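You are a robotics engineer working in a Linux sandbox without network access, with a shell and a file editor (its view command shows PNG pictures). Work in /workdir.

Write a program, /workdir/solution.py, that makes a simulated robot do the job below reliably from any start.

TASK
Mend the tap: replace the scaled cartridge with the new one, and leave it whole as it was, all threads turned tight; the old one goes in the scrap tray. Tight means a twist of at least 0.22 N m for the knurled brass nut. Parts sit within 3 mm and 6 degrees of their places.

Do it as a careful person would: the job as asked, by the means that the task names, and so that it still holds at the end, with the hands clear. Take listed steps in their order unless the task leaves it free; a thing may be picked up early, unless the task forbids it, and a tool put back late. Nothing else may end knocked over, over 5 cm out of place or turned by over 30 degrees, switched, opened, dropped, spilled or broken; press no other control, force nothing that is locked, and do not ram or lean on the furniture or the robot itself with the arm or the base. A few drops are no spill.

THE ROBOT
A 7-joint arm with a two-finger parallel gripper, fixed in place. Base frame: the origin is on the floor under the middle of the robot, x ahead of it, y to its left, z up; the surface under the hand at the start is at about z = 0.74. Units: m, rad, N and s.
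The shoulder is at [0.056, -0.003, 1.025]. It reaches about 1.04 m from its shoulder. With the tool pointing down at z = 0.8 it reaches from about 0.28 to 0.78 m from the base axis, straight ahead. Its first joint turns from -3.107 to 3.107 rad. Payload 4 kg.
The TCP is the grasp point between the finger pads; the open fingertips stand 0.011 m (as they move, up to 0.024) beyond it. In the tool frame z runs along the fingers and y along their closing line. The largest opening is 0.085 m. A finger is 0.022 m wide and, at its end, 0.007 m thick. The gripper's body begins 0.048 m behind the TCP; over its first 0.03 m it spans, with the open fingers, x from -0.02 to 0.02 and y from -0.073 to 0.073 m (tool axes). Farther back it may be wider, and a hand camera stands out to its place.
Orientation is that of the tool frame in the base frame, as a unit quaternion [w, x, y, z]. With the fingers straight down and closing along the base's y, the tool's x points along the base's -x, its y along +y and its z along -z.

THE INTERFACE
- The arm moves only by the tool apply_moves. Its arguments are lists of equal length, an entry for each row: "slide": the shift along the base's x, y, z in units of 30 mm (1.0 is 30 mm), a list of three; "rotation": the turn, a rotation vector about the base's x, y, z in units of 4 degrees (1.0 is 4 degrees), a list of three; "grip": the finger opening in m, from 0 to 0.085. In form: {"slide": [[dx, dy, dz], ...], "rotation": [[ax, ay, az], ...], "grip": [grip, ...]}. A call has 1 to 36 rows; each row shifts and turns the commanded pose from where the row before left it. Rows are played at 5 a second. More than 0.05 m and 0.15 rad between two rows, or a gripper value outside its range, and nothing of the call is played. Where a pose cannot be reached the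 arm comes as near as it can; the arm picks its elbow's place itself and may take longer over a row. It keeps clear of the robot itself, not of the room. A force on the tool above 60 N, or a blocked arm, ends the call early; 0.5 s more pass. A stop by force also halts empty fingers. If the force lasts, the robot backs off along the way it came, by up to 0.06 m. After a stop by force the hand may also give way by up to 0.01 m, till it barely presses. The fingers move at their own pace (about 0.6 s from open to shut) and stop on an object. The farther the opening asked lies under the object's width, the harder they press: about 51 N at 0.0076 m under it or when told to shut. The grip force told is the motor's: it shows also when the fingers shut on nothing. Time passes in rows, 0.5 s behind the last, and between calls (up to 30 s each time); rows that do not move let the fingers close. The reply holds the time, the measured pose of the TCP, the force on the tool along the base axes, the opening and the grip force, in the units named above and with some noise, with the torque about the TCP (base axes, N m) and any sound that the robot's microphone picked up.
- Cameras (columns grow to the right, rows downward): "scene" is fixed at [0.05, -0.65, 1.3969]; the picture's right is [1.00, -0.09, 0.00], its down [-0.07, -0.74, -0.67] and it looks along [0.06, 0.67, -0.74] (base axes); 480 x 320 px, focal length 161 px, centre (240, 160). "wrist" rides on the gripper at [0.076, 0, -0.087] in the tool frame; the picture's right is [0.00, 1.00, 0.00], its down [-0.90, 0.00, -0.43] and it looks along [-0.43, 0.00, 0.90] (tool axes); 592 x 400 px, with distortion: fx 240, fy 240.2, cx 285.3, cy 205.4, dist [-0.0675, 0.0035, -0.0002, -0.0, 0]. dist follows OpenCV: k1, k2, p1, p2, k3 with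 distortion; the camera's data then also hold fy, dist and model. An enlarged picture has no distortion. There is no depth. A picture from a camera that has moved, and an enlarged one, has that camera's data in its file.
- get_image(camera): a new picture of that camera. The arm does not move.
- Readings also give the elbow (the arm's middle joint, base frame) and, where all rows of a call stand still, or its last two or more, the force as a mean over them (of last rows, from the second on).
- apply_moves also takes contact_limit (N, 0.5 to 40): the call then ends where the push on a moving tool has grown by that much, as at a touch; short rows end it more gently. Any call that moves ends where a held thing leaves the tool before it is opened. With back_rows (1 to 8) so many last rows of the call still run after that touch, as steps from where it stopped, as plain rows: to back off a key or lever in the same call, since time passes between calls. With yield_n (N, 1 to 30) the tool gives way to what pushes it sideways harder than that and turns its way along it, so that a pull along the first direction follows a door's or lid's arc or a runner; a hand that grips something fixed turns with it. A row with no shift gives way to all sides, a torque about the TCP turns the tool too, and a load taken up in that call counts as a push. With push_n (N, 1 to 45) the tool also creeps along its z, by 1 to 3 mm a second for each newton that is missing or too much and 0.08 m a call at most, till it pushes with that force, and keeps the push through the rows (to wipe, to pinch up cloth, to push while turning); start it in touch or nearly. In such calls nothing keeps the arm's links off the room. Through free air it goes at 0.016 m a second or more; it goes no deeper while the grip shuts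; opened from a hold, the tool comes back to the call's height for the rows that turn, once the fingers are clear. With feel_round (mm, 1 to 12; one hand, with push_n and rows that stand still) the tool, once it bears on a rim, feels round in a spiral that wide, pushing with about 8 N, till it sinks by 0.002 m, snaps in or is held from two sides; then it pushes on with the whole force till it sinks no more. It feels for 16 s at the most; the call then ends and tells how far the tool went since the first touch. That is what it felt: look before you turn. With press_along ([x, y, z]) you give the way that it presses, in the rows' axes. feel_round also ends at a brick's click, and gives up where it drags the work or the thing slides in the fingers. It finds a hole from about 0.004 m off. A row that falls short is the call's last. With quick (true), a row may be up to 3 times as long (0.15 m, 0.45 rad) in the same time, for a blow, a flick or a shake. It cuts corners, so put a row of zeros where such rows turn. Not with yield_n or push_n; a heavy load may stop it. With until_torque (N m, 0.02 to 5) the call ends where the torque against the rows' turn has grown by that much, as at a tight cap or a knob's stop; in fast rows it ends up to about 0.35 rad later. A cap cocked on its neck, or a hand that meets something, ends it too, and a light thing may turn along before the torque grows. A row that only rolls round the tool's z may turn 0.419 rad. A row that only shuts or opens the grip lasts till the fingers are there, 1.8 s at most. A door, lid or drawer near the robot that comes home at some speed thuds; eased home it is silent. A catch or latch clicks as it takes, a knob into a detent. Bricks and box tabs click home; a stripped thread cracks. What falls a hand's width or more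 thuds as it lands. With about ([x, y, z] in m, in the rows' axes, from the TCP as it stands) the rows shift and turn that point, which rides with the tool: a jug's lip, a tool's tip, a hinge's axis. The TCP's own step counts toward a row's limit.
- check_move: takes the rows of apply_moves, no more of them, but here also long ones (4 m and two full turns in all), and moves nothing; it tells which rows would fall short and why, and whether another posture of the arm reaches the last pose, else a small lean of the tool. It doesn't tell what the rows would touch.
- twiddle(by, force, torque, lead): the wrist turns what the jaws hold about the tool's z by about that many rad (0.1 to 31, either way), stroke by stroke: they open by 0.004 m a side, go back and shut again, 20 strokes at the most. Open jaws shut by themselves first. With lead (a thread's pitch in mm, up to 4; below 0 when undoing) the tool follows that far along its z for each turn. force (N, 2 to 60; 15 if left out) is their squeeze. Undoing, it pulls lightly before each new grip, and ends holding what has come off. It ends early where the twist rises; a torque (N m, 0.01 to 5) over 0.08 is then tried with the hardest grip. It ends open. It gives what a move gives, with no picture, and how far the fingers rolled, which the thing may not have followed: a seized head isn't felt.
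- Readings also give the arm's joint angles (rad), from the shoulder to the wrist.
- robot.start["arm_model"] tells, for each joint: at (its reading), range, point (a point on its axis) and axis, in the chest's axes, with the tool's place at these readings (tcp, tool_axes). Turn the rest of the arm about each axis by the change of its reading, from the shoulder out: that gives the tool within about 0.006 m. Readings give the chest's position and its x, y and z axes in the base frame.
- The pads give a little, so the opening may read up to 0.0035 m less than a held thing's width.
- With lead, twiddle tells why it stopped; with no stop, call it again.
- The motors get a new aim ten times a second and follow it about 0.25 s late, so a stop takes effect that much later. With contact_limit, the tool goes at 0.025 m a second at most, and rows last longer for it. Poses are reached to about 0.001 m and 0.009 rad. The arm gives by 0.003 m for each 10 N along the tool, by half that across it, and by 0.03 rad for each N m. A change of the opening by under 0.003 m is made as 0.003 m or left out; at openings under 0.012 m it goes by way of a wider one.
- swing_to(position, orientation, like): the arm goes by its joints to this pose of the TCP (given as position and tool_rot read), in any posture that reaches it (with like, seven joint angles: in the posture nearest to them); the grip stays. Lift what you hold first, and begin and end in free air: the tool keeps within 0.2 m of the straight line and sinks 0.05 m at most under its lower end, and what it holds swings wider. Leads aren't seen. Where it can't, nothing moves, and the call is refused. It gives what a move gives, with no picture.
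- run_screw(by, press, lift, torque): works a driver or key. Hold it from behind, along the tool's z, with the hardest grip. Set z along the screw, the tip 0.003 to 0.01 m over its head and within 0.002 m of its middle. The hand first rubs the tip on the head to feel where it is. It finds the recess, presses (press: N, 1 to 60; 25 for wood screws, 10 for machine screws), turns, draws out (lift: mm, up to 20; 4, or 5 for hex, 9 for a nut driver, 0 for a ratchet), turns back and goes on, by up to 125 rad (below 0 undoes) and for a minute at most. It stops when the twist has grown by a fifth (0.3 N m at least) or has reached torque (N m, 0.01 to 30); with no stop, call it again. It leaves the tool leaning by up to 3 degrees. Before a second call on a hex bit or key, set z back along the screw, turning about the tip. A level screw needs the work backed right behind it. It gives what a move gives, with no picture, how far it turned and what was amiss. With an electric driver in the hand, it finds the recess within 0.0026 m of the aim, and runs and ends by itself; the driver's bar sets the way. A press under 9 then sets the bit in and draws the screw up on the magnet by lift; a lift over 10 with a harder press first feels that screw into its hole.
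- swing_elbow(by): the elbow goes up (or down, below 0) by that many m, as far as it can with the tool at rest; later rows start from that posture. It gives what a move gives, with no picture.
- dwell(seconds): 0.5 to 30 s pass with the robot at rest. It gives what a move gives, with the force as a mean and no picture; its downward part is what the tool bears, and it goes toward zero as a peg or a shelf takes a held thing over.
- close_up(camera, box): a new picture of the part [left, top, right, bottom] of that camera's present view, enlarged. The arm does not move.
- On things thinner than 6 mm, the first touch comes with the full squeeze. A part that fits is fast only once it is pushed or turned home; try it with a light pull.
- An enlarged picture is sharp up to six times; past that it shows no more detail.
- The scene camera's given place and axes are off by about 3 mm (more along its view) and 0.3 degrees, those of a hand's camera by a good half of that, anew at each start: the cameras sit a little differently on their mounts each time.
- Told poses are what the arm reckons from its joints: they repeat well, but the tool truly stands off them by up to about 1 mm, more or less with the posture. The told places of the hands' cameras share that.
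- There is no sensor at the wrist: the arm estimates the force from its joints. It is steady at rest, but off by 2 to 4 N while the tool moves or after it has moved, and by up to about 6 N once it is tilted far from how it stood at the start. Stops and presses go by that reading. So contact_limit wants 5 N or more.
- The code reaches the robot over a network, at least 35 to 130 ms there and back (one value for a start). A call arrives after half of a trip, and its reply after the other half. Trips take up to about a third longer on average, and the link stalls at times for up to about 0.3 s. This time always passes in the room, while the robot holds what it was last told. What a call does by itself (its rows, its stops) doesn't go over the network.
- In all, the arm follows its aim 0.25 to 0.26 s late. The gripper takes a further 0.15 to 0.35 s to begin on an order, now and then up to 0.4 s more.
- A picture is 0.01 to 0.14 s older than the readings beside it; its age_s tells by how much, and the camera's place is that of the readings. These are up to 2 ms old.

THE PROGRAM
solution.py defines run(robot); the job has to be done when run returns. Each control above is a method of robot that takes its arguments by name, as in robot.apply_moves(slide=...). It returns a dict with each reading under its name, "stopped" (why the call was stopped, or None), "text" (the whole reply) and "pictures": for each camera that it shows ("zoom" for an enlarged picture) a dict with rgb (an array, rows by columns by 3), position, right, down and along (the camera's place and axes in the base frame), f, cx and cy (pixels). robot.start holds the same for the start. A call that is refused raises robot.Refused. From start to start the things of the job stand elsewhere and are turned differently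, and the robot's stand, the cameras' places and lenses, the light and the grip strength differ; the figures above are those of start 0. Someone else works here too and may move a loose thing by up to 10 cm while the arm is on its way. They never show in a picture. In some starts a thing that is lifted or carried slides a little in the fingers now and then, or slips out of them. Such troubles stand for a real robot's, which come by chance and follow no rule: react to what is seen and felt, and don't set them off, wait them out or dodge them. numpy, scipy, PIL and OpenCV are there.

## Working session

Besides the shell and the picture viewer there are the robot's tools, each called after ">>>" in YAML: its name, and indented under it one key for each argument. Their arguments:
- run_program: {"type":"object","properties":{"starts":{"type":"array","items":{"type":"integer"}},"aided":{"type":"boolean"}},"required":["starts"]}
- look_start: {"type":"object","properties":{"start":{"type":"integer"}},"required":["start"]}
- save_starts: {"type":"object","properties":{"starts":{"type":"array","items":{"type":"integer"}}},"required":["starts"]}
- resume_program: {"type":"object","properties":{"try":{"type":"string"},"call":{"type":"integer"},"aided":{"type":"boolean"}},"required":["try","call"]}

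Start 0 reads:
time_s: 0.0
position: [0.1692, -0.3361, 1.1773]
tool_rot: [0.0, 0.0, 1.0, 0.0]
ft_force: [0.1, 0.1, 0.1]
moment: [-0.02, 0.01, 0.0]
finger_gap: 0.0851
grasp_force: 0.0
joint angles: [-0.897, 0.096, 0.419, 1.344, -0.04, 1.71, -1.833]
elbow: [0.082, -0.037, 1.443]
chest position: [0.0001, -0.0001, 1.0249]
chest axes: [[1.0, 0.0002, 0.0], [-0.0002, 1.0, 0.0], [0.0, 0.0, 1.0]]
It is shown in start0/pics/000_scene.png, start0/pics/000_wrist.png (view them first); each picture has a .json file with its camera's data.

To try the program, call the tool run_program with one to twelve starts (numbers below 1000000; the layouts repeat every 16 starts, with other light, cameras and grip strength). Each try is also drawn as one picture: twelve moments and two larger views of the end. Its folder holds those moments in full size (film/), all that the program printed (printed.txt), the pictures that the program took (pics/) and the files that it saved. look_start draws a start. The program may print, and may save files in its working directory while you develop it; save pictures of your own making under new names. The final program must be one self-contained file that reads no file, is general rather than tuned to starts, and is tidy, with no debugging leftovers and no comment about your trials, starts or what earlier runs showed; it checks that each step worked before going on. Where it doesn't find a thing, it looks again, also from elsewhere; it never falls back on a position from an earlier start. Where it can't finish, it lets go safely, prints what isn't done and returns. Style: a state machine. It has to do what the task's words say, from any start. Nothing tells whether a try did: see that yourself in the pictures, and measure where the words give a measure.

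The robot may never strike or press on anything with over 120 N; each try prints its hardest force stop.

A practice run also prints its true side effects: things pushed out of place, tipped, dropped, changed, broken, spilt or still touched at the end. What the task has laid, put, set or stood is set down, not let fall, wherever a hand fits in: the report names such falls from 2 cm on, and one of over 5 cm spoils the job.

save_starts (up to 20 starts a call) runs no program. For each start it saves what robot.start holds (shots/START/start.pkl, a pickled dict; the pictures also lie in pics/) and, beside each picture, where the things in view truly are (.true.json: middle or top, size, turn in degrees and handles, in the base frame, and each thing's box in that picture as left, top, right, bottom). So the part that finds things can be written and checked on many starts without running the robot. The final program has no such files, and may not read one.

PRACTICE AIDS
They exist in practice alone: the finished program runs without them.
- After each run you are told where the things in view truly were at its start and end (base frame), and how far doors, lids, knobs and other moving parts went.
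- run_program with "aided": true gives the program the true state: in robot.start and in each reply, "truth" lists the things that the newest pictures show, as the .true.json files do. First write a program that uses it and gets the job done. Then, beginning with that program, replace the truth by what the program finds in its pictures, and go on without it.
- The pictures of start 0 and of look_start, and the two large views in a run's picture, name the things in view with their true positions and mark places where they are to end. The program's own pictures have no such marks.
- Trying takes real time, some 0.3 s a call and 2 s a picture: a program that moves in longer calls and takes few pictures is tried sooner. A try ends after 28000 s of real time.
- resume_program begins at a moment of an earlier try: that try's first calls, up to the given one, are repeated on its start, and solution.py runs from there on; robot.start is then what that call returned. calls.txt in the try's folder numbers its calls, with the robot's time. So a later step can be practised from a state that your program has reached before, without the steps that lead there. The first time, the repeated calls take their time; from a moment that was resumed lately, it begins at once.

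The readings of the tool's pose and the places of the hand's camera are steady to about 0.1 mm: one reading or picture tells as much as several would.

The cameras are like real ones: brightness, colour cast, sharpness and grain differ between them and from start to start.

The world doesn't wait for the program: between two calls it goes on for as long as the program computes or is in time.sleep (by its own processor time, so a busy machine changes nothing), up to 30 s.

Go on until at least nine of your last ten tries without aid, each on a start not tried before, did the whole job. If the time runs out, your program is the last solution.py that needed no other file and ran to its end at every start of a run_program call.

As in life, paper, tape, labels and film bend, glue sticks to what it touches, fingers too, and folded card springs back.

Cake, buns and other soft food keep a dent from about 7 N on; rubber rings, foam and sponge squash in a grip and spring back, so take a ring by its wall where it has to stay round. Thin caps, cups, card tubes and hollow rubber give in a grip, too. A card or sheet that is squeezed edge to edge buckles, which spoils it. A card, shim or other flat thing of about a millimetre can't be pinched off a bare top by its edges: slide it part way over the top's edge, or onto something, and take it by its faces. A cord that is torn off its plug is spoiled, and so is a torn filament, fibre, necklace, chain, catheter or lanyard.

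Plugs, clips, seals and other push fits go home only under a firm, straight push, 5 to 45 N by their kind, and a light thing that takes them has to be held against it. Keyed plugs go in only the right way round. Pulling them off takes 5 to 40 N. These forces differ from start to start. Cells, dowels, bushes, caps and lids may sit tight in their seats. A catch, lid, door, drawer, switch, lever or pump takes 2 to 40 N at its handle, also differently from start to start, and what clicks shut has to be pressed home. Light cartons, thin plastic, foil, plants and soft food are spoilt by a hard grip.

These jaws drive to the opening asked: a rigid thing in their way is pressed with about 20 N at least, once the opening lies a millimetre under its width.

```bash
cd /workdir; ls -laR . | head -50; cat start0/pics/*.json; nproc; python3 -c "import cv2, scipy, numpy; print(cv2.__version__, scipy.__version__, numpy.__version__)"
```

```text
.:
total 16
drwxr-xr-x  4 agent agent 4096 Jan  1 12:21 .
drwxr-xr-x 22 root  root  4096 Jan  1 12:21 ..
drwxr-xr-x  2 agent agent 4096 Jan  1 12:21 pics
drwxr-xr-x  3 agent agent 4096 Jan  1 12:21 start0

./pics:
total 8
drwxr-xr-x 2 agent agent 4096 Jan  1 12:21 .
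drwxr-xr-x 4 agent agent 4096 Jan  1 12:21 ..

./start0:
total 12
drwxr-xr-x 3 agent agent 4096 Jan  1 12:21 .
drwxr-xr-x 4 agent agent 4096 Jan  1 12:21 ..
drwxr-xr-x 2 agent agent 4096 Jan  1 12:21 pics

./start0/pics:
total 544
drwxr-xr-x 2 agent agent   4096 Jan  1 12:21 .
drwxr-xr-x 3 agent agent   4096 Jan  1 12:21 ..
-rw-r--r-- 1 agent agent    195 Jan  1  1970 000_scene.json
-rw-r--r-- 1 agent agent 212962 Jan  1  1970 000_scene.png
-rw-r--r-- 1 agent agent    272 Jan  1  1970 000_wrist.json
-rw-r--r-- 1 agent agent 326567 Jan  1  1970 000_wrist.png
{"position": [0.05, -0.65, 1.3969], "right": [0.9957, -0.0927, 0.0], "down": [-0.0688, -0.7387, -0.6705], "along": [0.0621, 0.6676, -0.7419], "f": 160.9, "cx": 240.0, "cy": 160.0, "age_s": 0.073}{"position": [0.0928, -0.3367, 1.2634], "right": [-0.0011, 1.0, 0.0011], "down": [0.9026, 0.0005, 0.4304], "along": [0.4304, 0.0015, -0.9026], "f": 240.0, "cx": 285.3, "cy": 205.4, "fy": 240.2, "dist": [-0.0675, 0.0035, -0.0002, -0.0, 0], "model": "radial", "age_s": 0.08}2
4.12.0 1.16.1 2.3.5
```

View /workdir/start0/pics/000_scene.png

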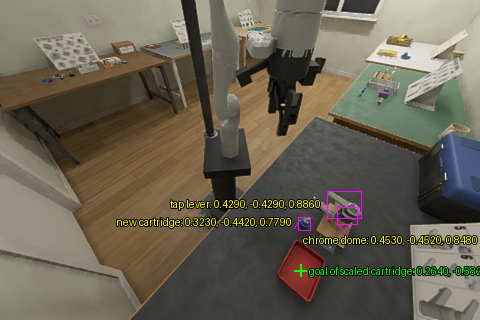

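View /workdir/start0/pics/000_wrist.png

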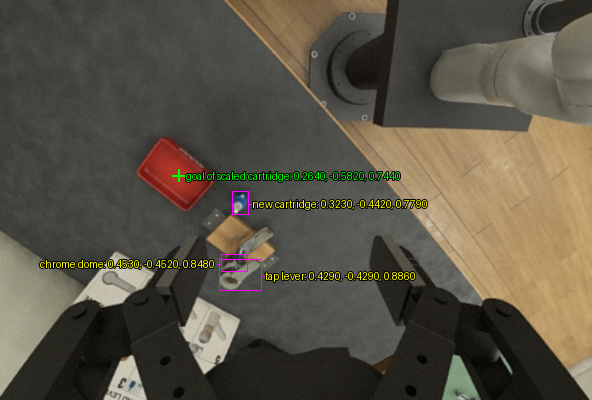

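>>> save_starts:
  starts: [0,1,2,3,4,5,6,7,8,9,10,11,12,13,14,15]

```text
shots/0: start.pkl, pics/000_scene.true.json, pics/000_wrist.true.json
shots/1: start.pkl, pics/000_scene.true.json, pics/000_wrist.true.json
shots/2: start.pkl, pics/000_scene.true.json, pics/000_wrist.true.json
shots/3: start.pkl, pics/000_scene.true.json, pics/000_wrist.true.json
shots/4: start.pkl, pics/000_scene.true.json, pics/000_wrist.true.json
shots/5: start.pkl, pics/000_scene.true.json, pics/000_wrist.true.json
shots/6: start.pkl, pics/000_scene.true.json, pics/000_wrist.true.json
shots/7: start.pkl, pics/000_scene.true.json, pics/000_wrist.true.json
shots/8: start.pkl, pics/000_scene.true.json, pics/000_wrist.true.json
shots/9: start.pkl, pics/000_scene.true.json, pics/000_wrist.true.json
shots/10: start.pkl, pics/000_scene.true.json, pics/000_wrist.true.json
shots/11: start.pkl, pics/000_scene.true.json, pics/000_wrist.true.json
shots/12: start.pkl, pics/000_scene.true.json, pics/000_wrist.true.json
shots/13: start.pkl, pics/000_scene.true.json, pics/000_wrist.true.json
shots/14: start.pkl, pics/000_scene.true.json, pics/000_wrist.true.json
shots/15: start.pkl, pics/000_scene.true.json, pics/000_wrist.true.json
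```

>>> look_start:
  start: 1

```text
time_s: 0.0
position: [0.1758, -0.3332, 1.1832]
tool_rot: [-0.001, -0.001, 1.0, -0.001]
ft_force: [0.0, 0.0, 0.1]
moment: [0.01, -0.01, -0.01]
finger_gap: 0.0851
grasp_force: 0.0
joint angles: [-0.853, 0.096, 0.447, 1.326, -0.04, 1.728, -1.85]
elbow: [0.0839, -0.0361, 1.443]
chest position: [-0.0001, -0.0, 1.0248]
chest axes: [[1.0, 0.0002, 0.0], [-0.0002, 1.0, 0.0], [0.0, 0.0, 1.0]]
pictures: runs/002_start1/pics/000_scene.png, runs/002_start1/pics/000_wrist.png
```

```bash
cd /workdir; cat shots/0/pics/000_wrist.true.json; echo; cat shots/0/pics/000_scene.true.json; echo; python3 -c "
import pickle
d=pickle.load(open('shots/0/start.pkl','rb'))
for k,v in d.items():
    if k=='pictures':
        for c,p in v.items():
            print(c,{a:(b if a!='rgb' else b.shape) for a,b in p.items()})
    else: print(k,repr(v))
"
python3 - <<'E'
import json
for s in range(16):
    t=json.load(open(f'/workdir/shots/{s}/pics/000_wrist.true.json'))
    print(s,t)
E
```

```text
{"time_s": 0.0, "things": [{"name": "new cartridge", "centre": [0.323, -0.442, 0.779], "size": [0.035, 0.038, 0.078], "yaw": 59.0, "tilt": 0, "foot_top_z": [0.74, 0.818], "box": [232, 191, 248, 214]}, {"name": "chrome dome", "centre": [0.453, -0.452, 0.848], "size": [0.054, 0.054, 0.039], "yaw": -135.0, "tilt": 0, "foot_top_z": [0.828, 0.867], "box": [221, 254, 247, 271]}, {"name": "tap lever", "centre": [0.429, -0.429, 0.886], "size": [0.047, 0.113, 0.033], "yaw": -135.0, "tilt": 0, "foot_top_z": [0.87, 0.903], "box": [219, 259, 261, 290]}, {"name": "scrap tray", "top": [0.264, -0.582, 0.744], "size": [0.126, 0.096], "yaw": -135.0}]}
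{"time_s": 0.0, "things": [{"name": "new cartridge", "centre": [0.323, -0.442, 0.779], "size": [0.035, 0.038, 0.078], "yaw": 59.0, "tilt": 0, "foot_top_z": [0.74, 0.818], "box": [298, 217, 310, 230]}, {"name": "chrome dome", "centre": [0.453, -0.452, 0.848], "size": [0.054, 0.054, 0.039], "yaw": -135.0, "tilt": 0, "foot_top_z": [0.828, 0.867], "box": [337, 207, 357, 224]}, {"name": "tap lever", "centre": [0.429, -0.429, 0.886], "size": [0.047, 0.113, 0.033], "yaw": -135.0, "tilt": 0, "foot_top_z": [0.87, 0.903], "box": [327, 191, 361, 218]}, {"name": "scrap tray", "top": [0.264, -0.582, 0.744], "size": [0.126, 0.096], "yaw": -135.0}]}
stopped None
text 'time_s: 0.0\nposition: [0.1692, -0.3361, 1.1773]\ntool_rot: [0.0, 0.0, 1.0, 0.0]\nft_force: [0.1, 0.1, 0.1]\nmoment: [-0.02, 0.01, 0.0]\nfinger_gap: 0.0851\ngrasp_force: 0.0\njoint angles: [-0.897, 0.096, 0.419, 1.344, -0.04, 1.71, -1.833]\nelbow: [0.082, -0.037, 1.443]\nchest position: [0.0001, -0.0001, 1.0249]\nchest axes: [[1.0, 0.0002, 0.0], [-0.0002, 1.0, 0.0], [0.0, 0.0, 1.0]]'
time_s 0.0
position [0.1692, -0.3361, 1.1773]
tool_rot [0.0, 0.0, 1.0, 0.0]
ft_force [0.1, 0.1, 0.1]
moment [-0.02, 0.01, 0.0]
finger_gap 0.0851
grasp_force 0.0
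joint angles [-0.897, 0.096, 0.419, 1.344, -0.04, 1.71, -1.833]
elbow [0.082, -0.037, 1.443]
chest position [0.0001, -0.0001, 1.0249]
chest axes [[1.0, 0.0002, 0.0], [-0.0002, 1.0, 0.0], [0.0, 0.0, 1.0]]
scene {'position': array([ 0.05  , -0.65  ,  1.3969]), 'right': array([ 0.9957, -0.0927,  0.    ]), 'down': array([-0.0688, -0.7387, -0.6705]), 'along': array([ 0.0621,  0.6676, -0.7419]), 'f': 160.9, 'cx': 240.0, 'cy': 160.0, 'age_s': 0.073, 'rgb': (320, 480, 3)}
wrist {'position': array([ 0.0928, -0.3367,  1.2634]), 'right': array([-0.0011,  1.    ,  0.0011]), 'down': array([9.026e-01, 5.000e-04, 4.304e-01]), 'along': array([ 0.4304,  0.0015, -0.9026]), 'f': 240.0, 'cx': 285.3, 'cy': 205.4, 'fy': 240.2, 'dist': array([-0.0675,  0.0035, -0.0002, -0.    ,  0.    ]), 'model': 'radial', 'age_s': 0.08, 'rgb': (400, 592, 3)}
arm_model {'at': [-0.89727, 0.09582, 0.41888, 1.3439, -0.03927, 1.71042, -1.8326], 'range': [[-3.05433, 3.05433], [-2.19911, 2.19911], [-3.05433, 3.05433], [0.03491, 2.53073], [-3.05433, 3.05433], [-2.04204, 2.04204], [-3.05433, 3.05433]], 'point': [[0.06, 0.0, -0.1284], [0.0558, -0.0034, 0.0], [0.0634, -0.0231, 0.2094], [0.0821, -0.0372, 0.4186], [0.1417, -0.2349, 0.4473], [0.169, -0.3362, 0.4619], [0.1691, -0.3361, 0.2945]], 'axis': [[0.0, 0.0, 1.0], [0.7816, 0.6238, 0.0], [-0.0596, 0.0747, -0.9954], [0.9666, 0.2533, -0.0389], [-0.2563, 0.9566, -0.1387], [0.9659, 0.2588, 0.0], [0.0001, -0.0004, 1.0]], 'slides': [False, False, False, False, False, False, False], 'tcp': [0.1691, -0.336, 0.1524], 'tool_axes': [[-1.0, 0.0, 0.0001], [0.0, 1.0, 0.0004], [-0.0001, 0.0004, -1.0]]}
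0 {'time_s': 0.0, 'things': [{'name': 'new cartridge', 'centre': [0.323, -0.442, 0.779], 'size': [0.035, 0.038, 0.078], 'yaw': 59.0, 'tilt': 0, 'foot_top_z': [0.74, 0.818], 'box': [232, 191, 248, 214]}, {'name': 'chrome dome', 'centre': [0.453, -0.452, 0.848], 'size': [0.054, 0.054, 0.039], 'yaw': -135.0, 'tilt': 0, 'foot_top_z': [0.828, 0.867], 'box': [221, 254, 247, 271]}, {'name': 'tap lever', 'centre': [0.429, -0.429, 0.886], 'size': [0.047, 0.113, 0.033], 'yaw': -135.0, 'tilt': 0, 'foot_top_z': [0.87, 0.903], 'box': [219, 259, 261, 290]}, {'name': 'scrap tray', 'top': [0.264, -0.582, 0.744], 'size': [0.126, 0.096], 'yaw': -135.0}]}
1 {'time_s': 0.0, 'things': [{'name': 'new cartridge', 'centre': [0.668, -0.373, 0.779], 'size': [0.035, 0.038, 0.078], 'yaw': 155.0, 'tilt': 0, 'foot_top_z': [0.74, 0.818], 'box': [263, 294, 277, 321]}, {'name': 'chrome dome', 'centre': [0.559, -0.488, 0.848], 'size': [0.054, 0.054, 0.039], 'yaw': -135.0, 'tilt': 0, 'foot_top_z': [0.828, 0.867], 'box': [208, 285, 232, 303]}, {'name': 'tap lever', 'centre': [0.535, -0.464, 0.886], 'size': [0.047, 0.113, 0.033], 'yaw': -135.0, 'tilt': 0, 'foot_top_z': [0.87, 0.903], 'box': [206, 295, 243, 320]}, {'name': 'scrap tray', 'top': [0.37, -0.617, 0.744], 'size': [0.126, 0.096], 'yaw': -135.0}]}
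2 {'time_s': 0.0, 'things': [{'name': 'new cartridge', 'centre': [0.564, -0.567, 0.779], 'size': [0.035, 0.038, 0.078], 'yaw': 133.0, 'tilt': 0, 'foot_top_z': [0.74, 0.818], 'box': [130, 209, 155, 233]}, {'name': 'chrome dome', 'centre': [0.453, -0.523, 0.848], 'size': [0.054, 0.054, 0.039], 'yaw': -135.0, 'tilt': 0, 'foot_top_z': [0.828, 0.867], 'box': [114, 177, 147, 204]}, {'name': 'tap lever', 'centre': [0.429, -0.5, 0.886], 'size': [0.047, 0.113, 0.033], 'yaw': -135.0, 'tilt': 0, 'foot_top_z': [0.87, 0.903], 'box': [103, 162, 141, 209]}, {'name': 'scrap tray', 'top': [0.264, -0.653, 0.744], 'size': [0.126, 0.096], 'yaw': -135.0}]}
3 {'time_s': 0.0, 'things': [{'name': 'new cartridge', 'centre': [0.554, -0.393, 0.779], 'size': [0.035, 0.038, 0.078], 'yaw': -83.0, 'tilt': 0, 'foot_top_z': [0.74, 0.818], 'box': [239, 270, 256, 301]}, {'name': 'chrome dome', 'centre': [0.382, -0.452, 0.848], 'size': [0.054, 0.054, 0.039], 'yaw': -135.0, 'tilt': 0, 'foot_top_z': [0.828, 0.867], 'box': [182, 223, 215, 255]}, {'name': 'tap lever', 'centre': [0.358, -0.429, 0.886], 'size': [0.047, 0.113, 0.033], 'yaw': -135.0, 'tilt': 0, 'foot_top_z': [0.87, 0.903], 'box': [181, 222, 229, 266]}, {'name': 'scrap tray', 'top': [0.193, -0.582, 0.744], 'size': [0.126, 0.096], 'yaw': -135.0}]}
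4 {'time_s': 0.0, 'things': [{'name': 'new cartridge', 'centre': [0.331, -0.215, 0.779], 'size': [0.035, 0.038, 0.078], 'yaw': 34.0, 'tilt': 0, 'foot_top_z': [0.74, 0.818], 'box': [294, 155, 314, 179]}, {'name': 'chrome dome', 'centre': [0.382, -0.453, 0.848], 'size': [0.054, 0.054, 0.039], 'yaw': -135.0, 'tilt': 0, 'foot_top_z': [0.828, 0.867], 'box': [147, 192, 184, 225]}, {'name': 'tap lever', 'centre': [0.358, -0.429, 0.886], 'size': [0.047, 0.113, 0.033], 'yaw': -135.0, 'tilt': 0, 'foot_top_z': [0.87, 0.903], 'box': [139, 182, 187, 236]}, {'name': 'scrap tray', 'top': [0.193, -0.582, 0.744], 'size': [0.126, 0.096], 'yaw': -135.0}]}
5 {'time_s': 0.0, 'things': [{'name': 'new cartridge', 'centre': [0.646, -0.32, 0.779], 'size': [0.035, 0.038, 0.078], 'yaw': -77.0, 'tilt': 0, 'foot_top_z': [0.74, 0.818], 'box': [232, 232, 250, 260]}, {'name': 'chrome dome', 'centre': [0.453, -0.452, 0.848], 'size': [0.054, 0.054, 0.039], 'yaw': -135.0, 'tilt': 0, 'foot_top_z': [0.828, 0.867], 'box': [128, 160, 165, 192]}, {'name': 'tap lever', 'centre': [0.429, -0.429, 0.886], 'size': [0.047, 0.113, 0.033], 'yaw': -135.0, 'tilt': 0, 'foot_top_z': [0.87, 0.903], 'box': [116, 138, 163, 198]}, {'name': 'scrap tray', 'top': [0.264, -0.582, 0.744], 'size': [0.126, 0.096], 'yaw': -135.0}]}
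6 {'time_s': 0.0, 'things': [{'name': 'new cartridge', 'centre': [0.532, -0.097, 0.779], 'size': [0.035, 0.038, 0.078], 'yaw': -54.0, 'tilt': 0, 'foot_top_z': [0.74, 0.818], 'box': [253, 198, 271, 223]}, {'name': 'chrome dome', 'centre': [0.453, -0.382, 0.848], 'size': [0.054, 0.054, 0.039], 'yaw': -135.0, 'tilt': 0, 'foot_top_z': [0.828, 0.867], 'box': [100, 173, 120, 205]}, {'name': 'tap lever', 'centre': [0.429, -0.358, 0.886], 'size': [0.047, 0.113, 0.033], 'yaw': -135.0, 'tilt': 0, 'foot_top_z': [0.87, 0.903], 'box': [71, 160, 107, 211]}, {'name': 'scrap tray', 'top': [0.264, -0.511, 0.744], 'size': [0.126, 0.096], 'yaw': -135.0}]}
7 {'time_s': 0.0, 'things': [{'name': 'new cartridge', 'centre': [0.298, -0.328, 0.779], 'size': [0.035, 0.038, 0.078], 'yaw': -179.0, 'tilt': 0, 'foot_top_z': [0.74, 0.818], 'box': [260, 156, 280, 178]}, {'name': 'chrome dome', 'centre': [0.417, -0.417, 0.848], 'size': [0.054, 0.054, 0.039], 'yaw': -135.0, 'tilt': 0, 'foot_top_z': [0.828, 0.867], 'box': [210, 222, 236, 248]}, {'name': 'tap lever', 'centre': [0.394, -0.394, 0.886], 'size': [0.047, 0.113, 0.033], 'yaw': -135.0, 'tilt': 0, 'foot_top_z': [0.87, 0.903], 'box': [207, 221, 254, 261]}, {'name': 'scrap tray', 'top': [0.229, -0.547, 0.744], 'size': [0.126, 0.096], 'yaw': -135.0}]}
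8 {'time_s': 0.0, 'things': [{'name': 'new cartridge', 'centre': [0.591, -0.34, 0.779], 'size': [0.035, 0.038, 0.078], 'yaw': -17.0, 'tilt': 0, 'foot_top_z': [0.74, 0.818], 'box': [245, 260, 261, 289]}, {'name': 'chrome dome', 'centre': [0.453, -0.523, 0.848], 'size': [0.054, 0.054, 0.039], 'yaw': -135.0, 'tilt': 0, 'foot_top_z': [0.828, 0.867], 'box': [134, 226, 168, 257]}, {'name': 'tap lever', 'centre': [0.429, -0.5, 0.886], 'size': [0.047, 0.113, 0.033], 'yaw': -135.0, 'tilt': 0, 'foot_top_z': [0.87, 0.903], 'box': [125, 227, 166, 267]}, {'name': 'scrap tray', 'top': [0.264, -0.653, 0.744], 'size': [0.126, 0.096], 'yaw': -135.0}]}
9 {'time_s': 0.0, 'things': [{'name': 'new cartridge', 'centre': [0.48, -0.657, 0.779], 'size': [0.035, 0.038, 0.078], 'yaw': 173.0, 'tilt': 0, 'foot_top_z': [0.74, 0.818], 'box': [-22, 157, -15, 163]}, {'name': 'chrome dome', 'centre': [0.453, -0.523, 0.848], 'size': [0.054, 0.054, 0.039], 'yaw': -135.0, 'tilt': 0, 'foot_top_z': [0.828, 0.867], 'box': [3, 127, 41, 164]}, {'name': 'tap lever', 'centre': [0.429, -0.5, 0.886], 'size': [0.047, 0.113, 0.033], 'yaw': -135.0, 'tilt': 0, 'foot_top_z': [0.87, 0.903], 'box': [-23, 102, 18, 168]}, {'name': 'scrap tray', 'top': [0.264, -0.653, 0.744], 'size': [0.126, 0.096], 'yaw': -135.0}]}
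10 {'time_s': 0.0, 'things': [{'name': 'new cartridge', 'centre': [0.445, -0.29, 0.779], 'size': [0.035, 0.038, 0.078], 'yaw': 60.0, 'tilt': 0, 'foot_top_z': [0.74, 0.818], 'box': [264, 155, 281, 176]}, {'name': 'chrome dome', 'centre': [0.523, -0.452, 0.848], 'size': [0.054, 0.054, 0.039], 'yaw': -135.0, 'tilt': 0, 'foot_top_z': [0.828, 0.867], 'box': [176, 199, 207, 227]}, {'name': 'tap lever', 'centre': [0.5, -0.429, 0.886], 'size': [0.047, 0.113, 0.033], 'yaw': -135.0, 'tilt': 0, 'foot_top_z': [0.87, 0.903], 'box': [170, 194, 214, 237]}, {'name': 'scrap tray', 'top': [0.335, -0.582, 0.744], 'size': [0.126, 0.096], 'yaw': -135.0}]}
11 {'time_s': 0.0, 'things': [{'name': 'new cartridge', 'centre': [0.349, -0.294, 0.779], 'size': [0.035, 0.038, 0.078], 'yaw': -104.0, 'tilt': 0, 'foot_top_z': [0.74, 0.818], 'box': [166, 112, 192, 134]}, {'name': 'chrome dome', 'centre': [0.488, -0.346, 0.848], 'size': [0.054, 0.054, 0.039], 'yaw': -135.0, 'tilt': 0, 'foot_top_z': [0.828, 0.867], 'box': [136, 187, 167, 215]}, {'name': 'tap lever', 'centre': [0.464, -0.323, 0.886], 'size': [0.047, 0.113, 0.033], 'yaw': -135.0, 'tilt': 0, 'foot_top_z': [0.87, 0.903], 'box': [127, 177, 165, 222]}, {'name': 'scrap tray', 'top': [0.299, -0.476, 0.744], 'size': [0.126, 0.096], 'yaw': -135.0}]}
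12 {'time_s': 0.0, 'things': [{'name': 'new cartridge', 'centre': [0.605, -0.29, 0.779], 'size': [0.035, 0.038, 0.078], 'yaw': 87.0, 'tilt': 0, 'foot_top_z': [0.74, 0.818], 'box': [254, 228, 272, 256]}, {'name': 'chrome dome', 'centre': [0.453, -0.382, 0.848], 'size': [0.054, 0.054, 0.039], 'yaw': -135.0, 'tilt': 0, 'foot_top_z': [0.828, 0.867], 'box': [179, 167, 216, 201]}, {'name': 'tap lever', 'centre': [0.429, -0.358, 0.886], 'size': [0.047, 0.113, 0.033], 'yaw': -135.0, 'tilt': 0, 'foot_top_z': [0.87, 0.903], 'box': [171, 151, 229, 212]}, {'name': 'scrap tray', 'top': [0.264, -0.511, 0.744], 'size': [0.126, 0.096], 'yaw': -135.0}]}
13 {'time_s': 0.0, 'things': [{'name': 'new cartridge', 'centre': [0.362, -0.306, 0.779], 'size': [0.035, 0.038, 0.078], 'yaw': 92.0, 'tilt': 0, 'foot_top_z': [0.74, 0.818], 'box': [304, 265, 318, 291]}, {'name': 'chrome dome', 'centre': [0.417, -0.488, 0.848], 'size': [0.054, 0.054, 0.039], 'yaw': -135.0, 'tilt': 0, 'foot_top_z': [0.828, 0.867], 'box': [229, 301, 252, 318]}, {'name': 'tap lever', 'centre': [0.394, -0.464, 0.886], 'size': [0.047, 0.113, 0.033], 'yaw': -135.0, 'tilt': 0, 'foot_top_z': [0.87, 0.903], 'box': [228, 312, 266, 336]}, {'name': 'scrap tray', 'top': [0.229, -0.617, 0.744], 'size': [0.126, 0.096], 'yaw': -135.0}]}
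14 {'time_s': 0.0, 'things': [{'name': 'new cartridge', 'centre': [0.477, -0.339, 0.779], 'size': [0.035, 0.038, 0.078], 'yaw': -118.0, 'tilt': 0, 'foot_top_z': [0.74, 0.818], 'box': [267, 244, 283, 274]}, {'name': 'chrome dome', 'centre': [0.417, -0.488, 0.848], 'size': [0.054, 0.054, 0.039], 'yaw': -135.0, 'tilt': 0, 'foot_top_z': [0.828, 0.867], 'box': [197, 240, 208, 269]}, {'name': 'tap lever', 'centre': [0.394, -0.464, 0.886], 'size': [0.047, 0.113, 0.033], 'yaw': -135.0, 'tilt': 0, 'foot_top_z': [0.87, 0.903], 'box': [200, 243, 221, 272]}, {'name': 'scrap tray', 'top': [0.229, -0.617, 0.744], 'size': [0.126, 0.096], 'yaw': -135.0}]}
15 {'time_s': 0.0, 'things': [{'name': 'new cartridge', 'centre': [0.512, -0.462, 0.779], 'size': [0.035, 0.038, 0.078], 'yaw': -171.0, 'tilt': 0, 'foot_top_z': [0.74, 0.818], 'box': [99, 188, 129, 210]}, {'name': 'chrome dome', 'centre': [0.382, -0.523, 0.848], 'size': [0.054, 0.054, 0.039], 'yaw': -135.0, 'tilt': 0, 'foot_top_z': [0.828, 0.867], 'box': [32, 135, 61, 168]}, {'name': 'tap lever', 'centre': [0.358, -0.5, 0.886], 'size': [0.047, 0.113, 0.033], 'yaw': -135.0, 'tilt': 0, 'foot_top_z': [0.87, 0.903], 'box': [6, 115, 42, 171]}, {'name': 'scrap tray', 'top': [0.193, -0.653, 0.744], 'size': [0.126, 0.096], 'yaw': -135.0}]}
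```

```bash
cd /workdir; python3 - <<'E'
from PIL import Image
for cam,(w,h) in (('wrist',(592,400)),('scene',(480,320))):
    for part in range(2):
        im=Image.new('RGB',(w*3,h*3))
        for i in range(8):
            s=part*8+i
            im.paste(Image.open(f'shots/{s}/pics/000_{cam}.png').resize((w,h)),((i%3)*w,(i//3)*h))
        im.save(f'pics/all_{cam}_{part}.png')
E
```

```text
(no output)
```

View /workdir/pics/all_wrist_0.png

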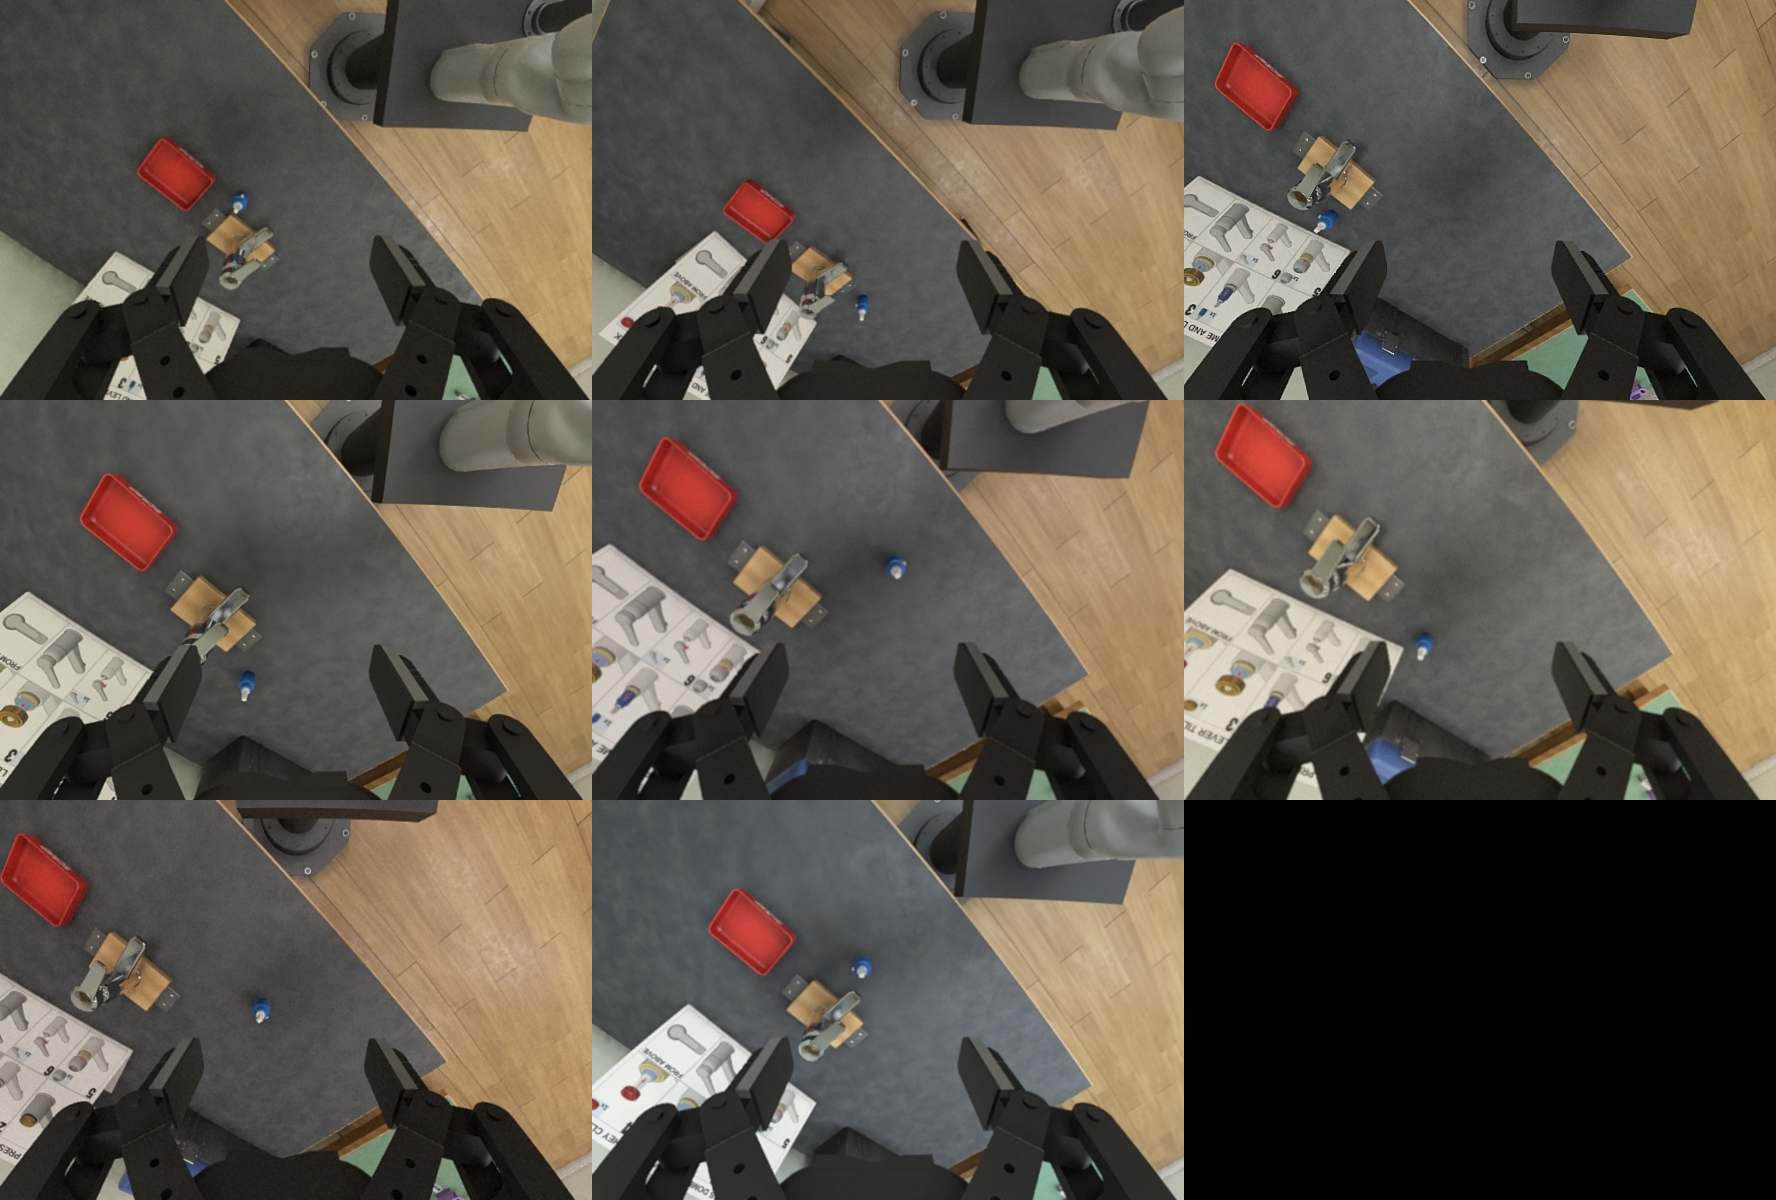

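View /workdir/pics/all_wrist_1.png

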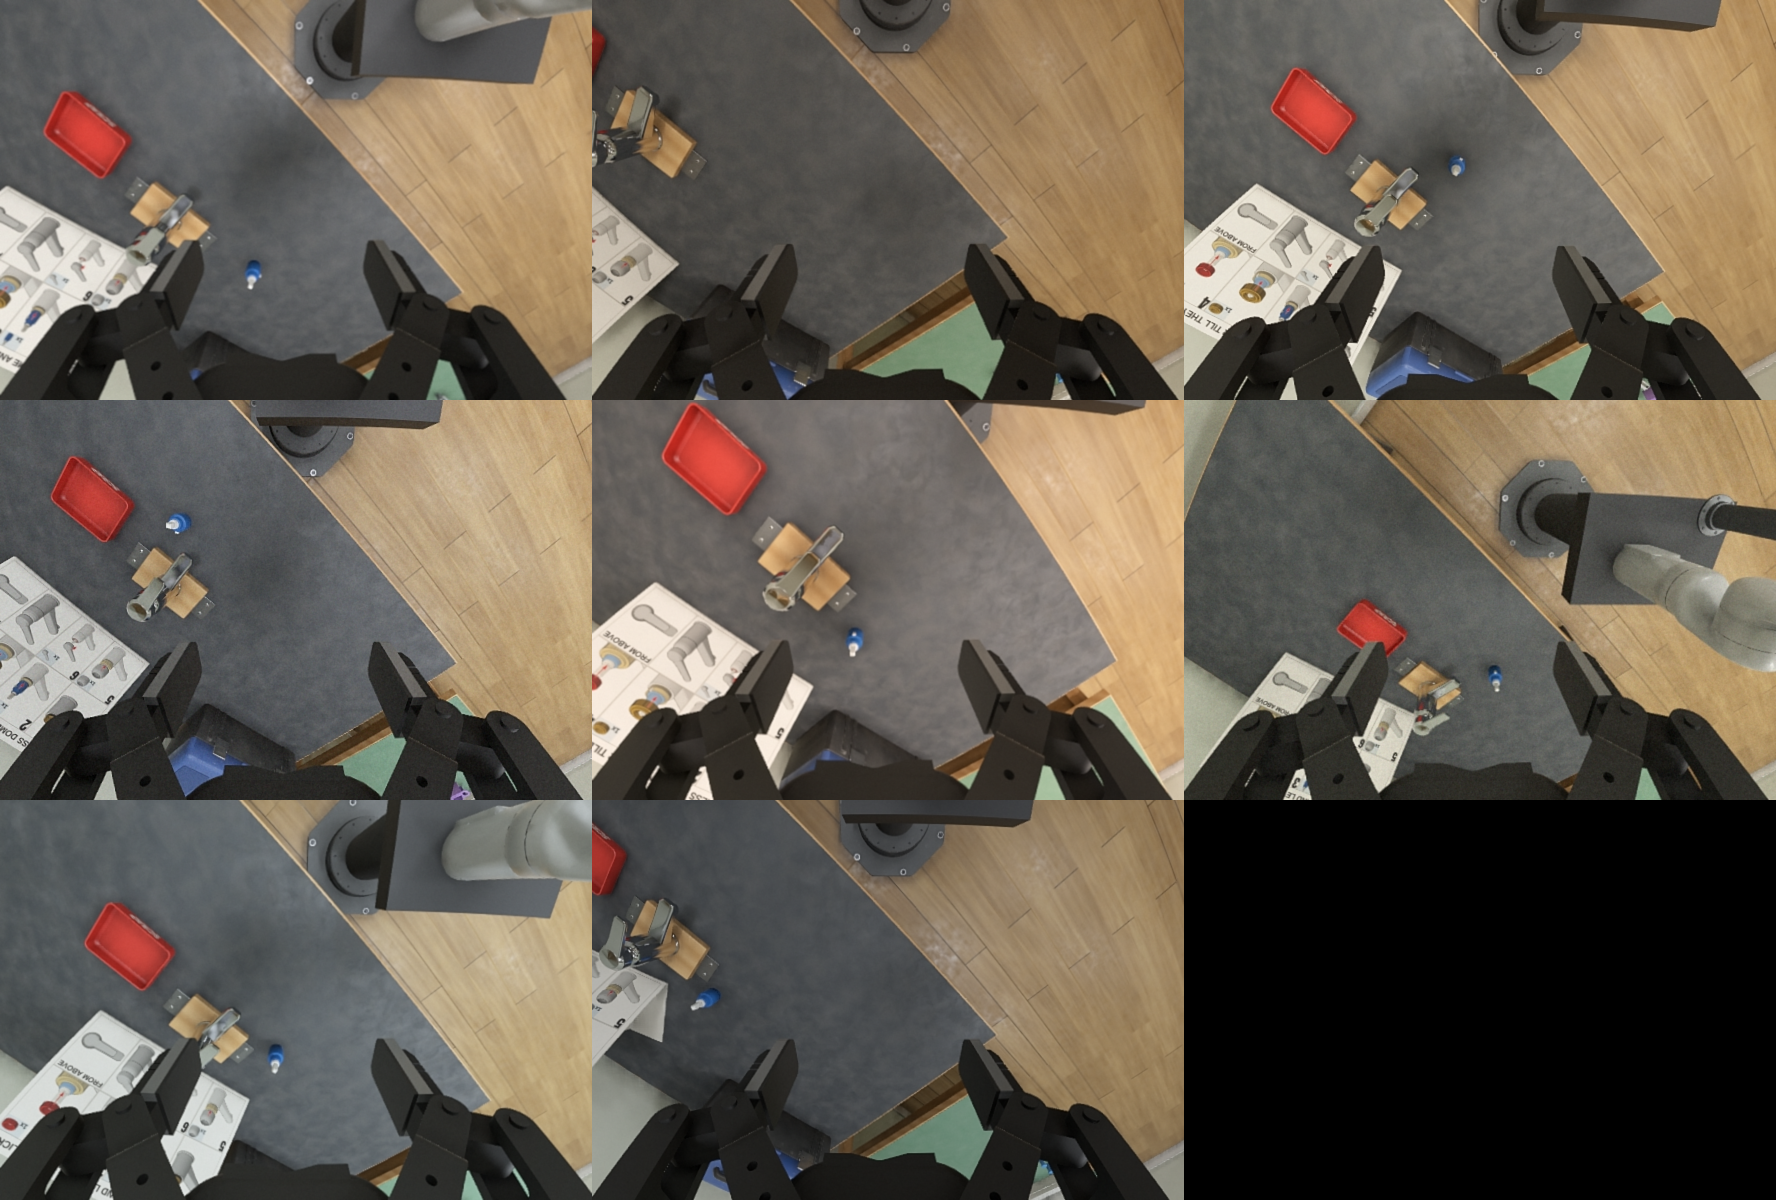

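View /workdir/pics/all_scene_0.png

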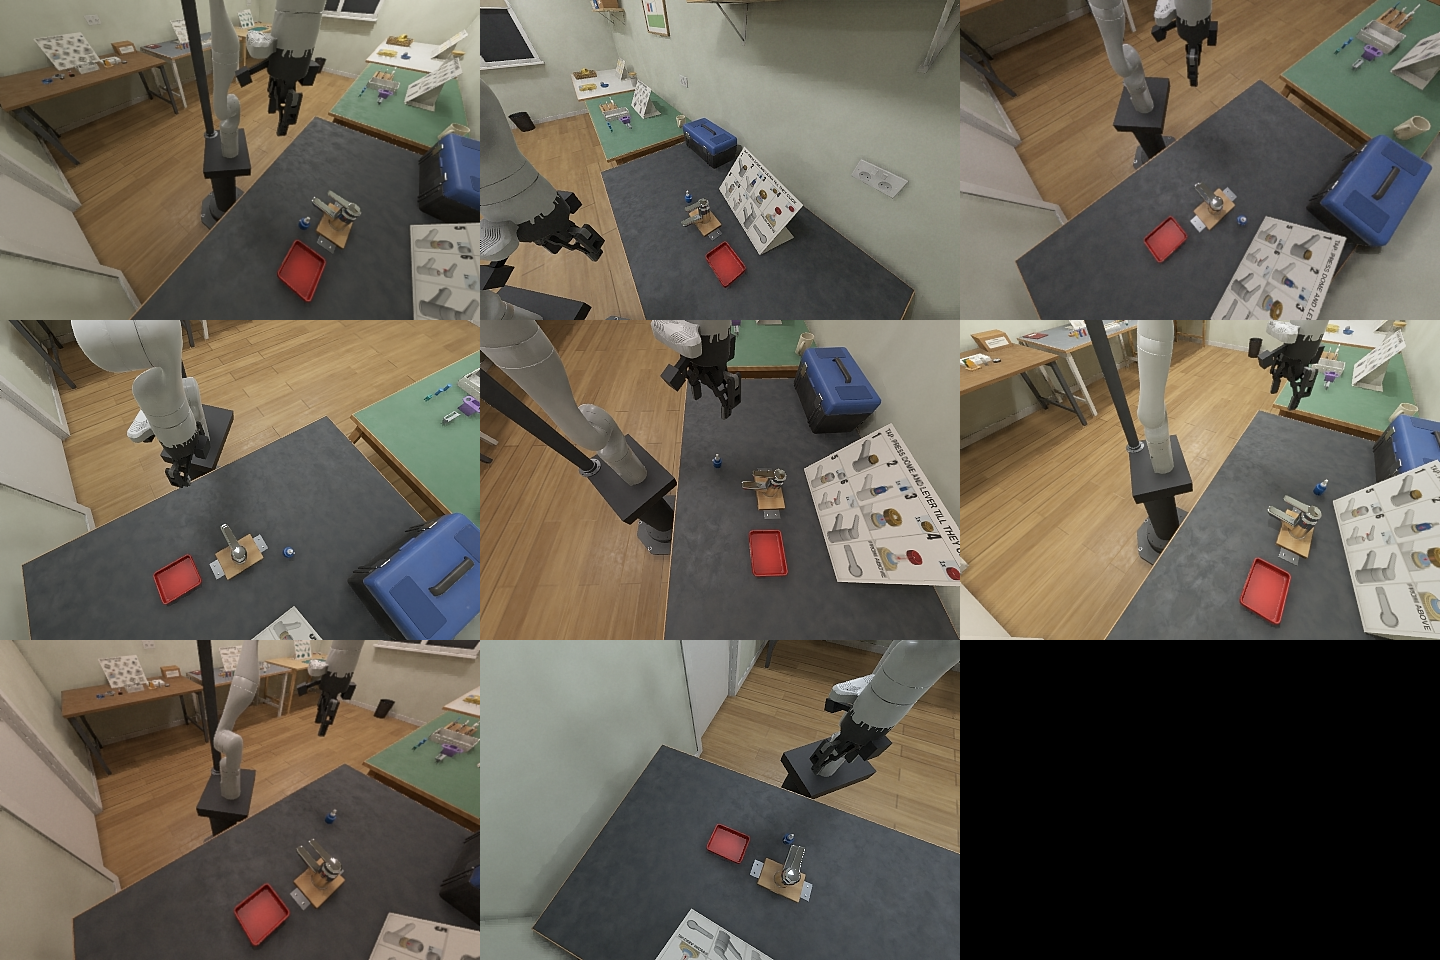

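```bash
mkdir -p /workdir/dev; cd /workdir; cat > dev/base.py <<'E'
import numpy as np, cv2, math, pickle
from scipy.spatial.transform import Rotation as Rot

def R_of(r):
    w,x,y,z=r['tool_rot']; return Rot.from_quat([x,y,z,w]).as_matrix()
def Rz(a): return Rot.from_rotvec([0,0,a]).as_matrix()
def down(yaw,pitch=0.0):
    return Rz(yaw)@Rot.from_rotvec([0,-pitch,0]).as_matrix()@np.diag([-1.,1,-1])
class Arm:
    def __init__(s,robot):
        s.r=robot; s.last=robot.start; s.grip=0.085; s.n=0
    @property
    def p(s): return np.array(s.last['position'])
    @property
    def R(s): return R_of(s.last)
    def log(s,tag):
        r=s.last
        print(tag,'t',r['time_s'],'p',r['position'],'yaw %.1f'%np.degrees(s.yaw),'F',r['ft_force'],'M',r['moment'],'gap',r['finger_gap'],r['grasp_force'],'j7',r['joint angles'][6],'stop',r['stopped'])
        extra=[l for l in r['text'].split('\n') if l.split(':')[0] not in ('time_s','position','tool_rot','ft_force','moment','finger_gap','grasp_force','joint angles','elbow','chest position','chest axes')]
        if extra: print('    ',extra)
    @property
    def yaw(s):
        y=s.R[:,1]; return math.atan2(-y[0],y[1])
    def go(s,p=None,R=None,grip=None,step=0.03,rstep=0.12,tag='go',hold=0,**kw):
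        p=s.p if p is None else np.array(p,float); R=s.R if R is None else R
        if grip is not None: s.grip=grip
        d=p-s.p; w=Rot.from_matrix(R@s.R.T).as_rotvec()
        n=max(1,int(np.ceil(max(np.linalg.norm(d)/step,np.linalg.norm(w)/rstep))))
        rows=[(d/n,w/n)]*n+[(np.zeros(3),np.zeros(3))]*hold
        for i in range(0,len(rows),36):
            c=rows[i:i+36]
            s.last=s.r.apply_moves(slide=[list(a/0.03) for a,b in c],rotation=[list(b/math.radians(4)) for a,b in c],grip=[s.grip]*len(c),**kw)
            if s.last['stopped']: break
        s.log(tag); return s.last
    def rel(s,d,**kw): return s.go(s.p+np.array(d),**kw)
    def pic(s,cam='wrist',box=None,name=None):
        r=s.r.get_image(camera=cam) if box is None else s.r.close_up(camera=cam,box=[int(b) for b in box])
        pic=r['pictures'][cam if box is None else 'zoom']
        if name:
            cv2.imwrite(name+'.png',pic['rgb'][:,:,::-1]); pickle.dump((pic,{k:v for k,v in r.items() if k!='pictures'}),open(name+'.pkl','wb'))
        return pic
def project(pic,P):
    d=np.atleast_2d(P)-pic['position']; z=d@pic['along']; x=d@pic['right']/z; y=d@pic['down']/z
    if 'dist' in pic:
        k1,k2,p1,p2,k3=pic['dist']; r2=x*x+y*y; g=1+k1*r2+k2*r2**2+k3*r2**3
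        x,y=x*g+2*p1*x*y+p2*(r2+2*x*x),y*g+p1*(r2+2*y*y)+2*p2*x*y
    return np.stack([pic['cx']+pic['f']*x,pic['cy']+pic.get('fy',pic['f'])*y],-1)
def zoom_at(a,P,half,name,cam='wrist',pic=None):
    pic=pic or a.pic(cam)
    u,v=project(pic,P)[0]
    return a.pic(cam,[u-half*1.48,v-half,u+half*1.48,v+half],name)
def truth(r,name):
    t=r['truth']
    if isinstance(t,dict): t=t.get('things',t)
    for x in t:
        if x['name']==name: return x
E
cat > dev/e1.py <<'E'
def run(robot):
    a=Arm(robot)
    print(robot.start['truth'])
    T=np.array([0.453,-0.452,0.74]); C=np.array([0.323,-0.442,0.74])
    yaw=math.radians(-45)
    f=np.array([math.cos(yaw),math.sin(yaw),0]); l=np.array([-f[1],f[0],0])
    a.go(T+f*0.0+[0,0,0.36],down(yaw,0.4))
    p=a.pic(name='board'); 
    a.pic(box=[150,50,450,250],name='board_z')
    print(robot.get_image(camera='wrist')['text'])
    a.go(T+f*0.02+[0,0,0.3],down(yaw,0.5))
    p=a.pic(name='board2'); 
    for i,b in enumerate([[100,20,300,155],[280,20,480,155],[100,130,300,265],[280,130,480,265]]):
        a.pic(box=b,name='board2_z%d'%i)
    a.go(T+[0,0,0.25],down(yaw))
    a.pic(name='top'); zoom_at(a,T+[0,0,0.13],70,'top_z')
    a.go(T+[0,0,0.25],down(yaw+1.57))
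    a.go(T-l*0.08+[0,0,0.16],down(yaw+1.57,0.5))
    a.pic(name='side'); zoom_at(a,T+[0,0,0.11],90,'side_z')
    a.go(T-l*0.08+[0,0,0.25],down(yaw+1.57,0.0))
    a.go(C+[0,0,0.2],down(yaw))
    a.go(C+[0,0,0.12],down(yaw))
    a.pic(name='cart'); zoom_at(a,C+[0,0,0.04],45,'cart_z')
    a.go(C-f*0.07+[0,0,0.10],down(yaw,0.5))
    a.pic(name='cart2'); zoom_at(a,C+[0,0,0.04],60,'cart2_z')
E
cat dev/base.py dev/e1.py > solution.py
```

```text
(no output)
```

>>> run_program:
  starts: [0]
  aided: true

```text
start 0: the program ran to its end; ended at 20 s after 29 calls; force stops 0; side effects: none; picture: runs/003_start0/film.png
truly, at the start (base frame, m): new cartridge middle [0.323, -0.442, 0.779], turned 59.0 degrees; chrome dome middle [0.453, -0.452, 0.848], turned -135.0 degrees; tap lever middle [0.429, -0.429, 0.886], turned -135.0 degrees; scrap tray top [0.264, -0.582, 0.744], turned -135.0 degrees
truly, at the end (base frame, m): new cartridge middle [0.323, -0.442, 0.779], turned 59.0 degrees; red limit ring middle [0.453, -0.452, 0.863], turned -135.0 degrees; chrome dome middle [0.453, -0.452, 0.848], turned -135.0 degrees; tap lever middle [0.429, -0.429, 0.886], turned -135.0 degrees; scrap tray top [0.264, -0.582, 0.744], turned -135.0 degrees; scrap tray middle [0.264, -0.582, 0.755], turned -135.0 degrees
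[{'name': 'new cartridge', 'centre': [0.323, -0.442, 0.779], 'size': [0.035, 0.038, 0.078], 'yaw': 59.0, 'tilt': 0, 'foot_top_z': [0.74, 0.818]}, {'name': 'chrome dome', 'centre': [0.453, -0.452, 0.848], 'size': [0.054, 0.054, 0.039], 'yaw': -135.0, 'tilt': 0, 'foot_top_z': [0.828, 0.867]}, {'name': 'tap lever', 'centre': [0.429, -0.429, 0.886], 'size': [0.047, 0.113, 0.033], 'yaw': -135.0, 'tilt': 0, 'foot_top_z': [0.87, 0.903]}, {'name': 'scrap tray', 'top': [0.264, -0.582, 0.744], 'size': [0.126, 0.096], 'yaw': -135.0}]
go t 2.7 p [0.4534, -0.4522, 1.1003] yaw -45.1 F [0.3, -0.8, 0.0] M [-0.14, -0.01, -0.02] gap 0.0851 0.2 j7 -2.873 stop None
     ["joints allow a turn about the tool's z of: [0.175, -6.283]"]
taken
go t 4.1 p [0.4662, -0.4655, 1.0404] yaw -45.0 F [1.2, -0.4, 0.5] M [-0.07, 0.26, 0.16] gap 0.0851 0.0 j7 -2.813 stop None
     ["joints allow a turn about the tool's z of: [0.698, -6.283]"]
go t 6.1 p [0.4538, -0.4515, 0.9899] yaw -45.0 F [1.3, -1.9, 1.3] M [0.19, 0.28, -0.07] gap 0.0851 0.1 j7 -2.911 stop None
     ["joints allow a turn about the tool's z of: [0.175, -6.283]"]
go t 9.7 p [0.4526, -0.452, 0.9897] yaw 45.0 F [-0.7, -1.3, 1.3] M [0.08, -0.08, -0.09] gap 0.0851 0.1 j7 -1.468 stop None
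     ["joints allow a turn about the tool's z of: [1.745, -4.887]"]
go t 11.4 p [0.3965, -0.5086, 0.9002] yaw 45.2 F [0.7, -0.1, 0.8] M [-0.07, 0.12, 0.03] gap 0.0851 0.0 j7 -1.107 stop None
     ["joints allow a turn about the tool's z of: [2.094, -4.712]"]
go t 13.1 p [0.3957, -0.5083, 0.9905] yaw 44.9 F [-1.3, -0.9, 0.8] M [-0.06, -0.14, -0.08] gap 0.0851 0.1 j7 -1.326 stop None
     ["joints allow a turn about the tool's z of: [1.92, -4.712]"]
go t 16.5 p [0.323, -0.4418, 0.9396] yaw -45.2 F [-0.1, -0.4, 0.3] M [-0.06, -0.01, -0.1] gap 0.0851 0.0 j7 -2.676 stop None
     ["joints allow a turn about the tool's z of: [0.873, -6.283]"]
go t 17.7 p [0.3228, -0.4428, 0.8603] yaw -45.0 F [0.2, -1.3, 1.6] M [0.19, 0.02, -0.25] gap 0.0851 0.0 j7 -2.623 stop None
     ["joints allow a turn about the tool's z of: [0.873, -6.283]"]
go t 19.8 p [0.2737, -0.3926, 0.8392] yaw -45.2 F [0.1, -1.1, -1.6] M [-0.11, -0.2, 0.13] gap 0.0851 0.0 j7 -1.902 stop None
     ["joints allow a turn about the tool's z of: [1.745, -6.283]"]
```

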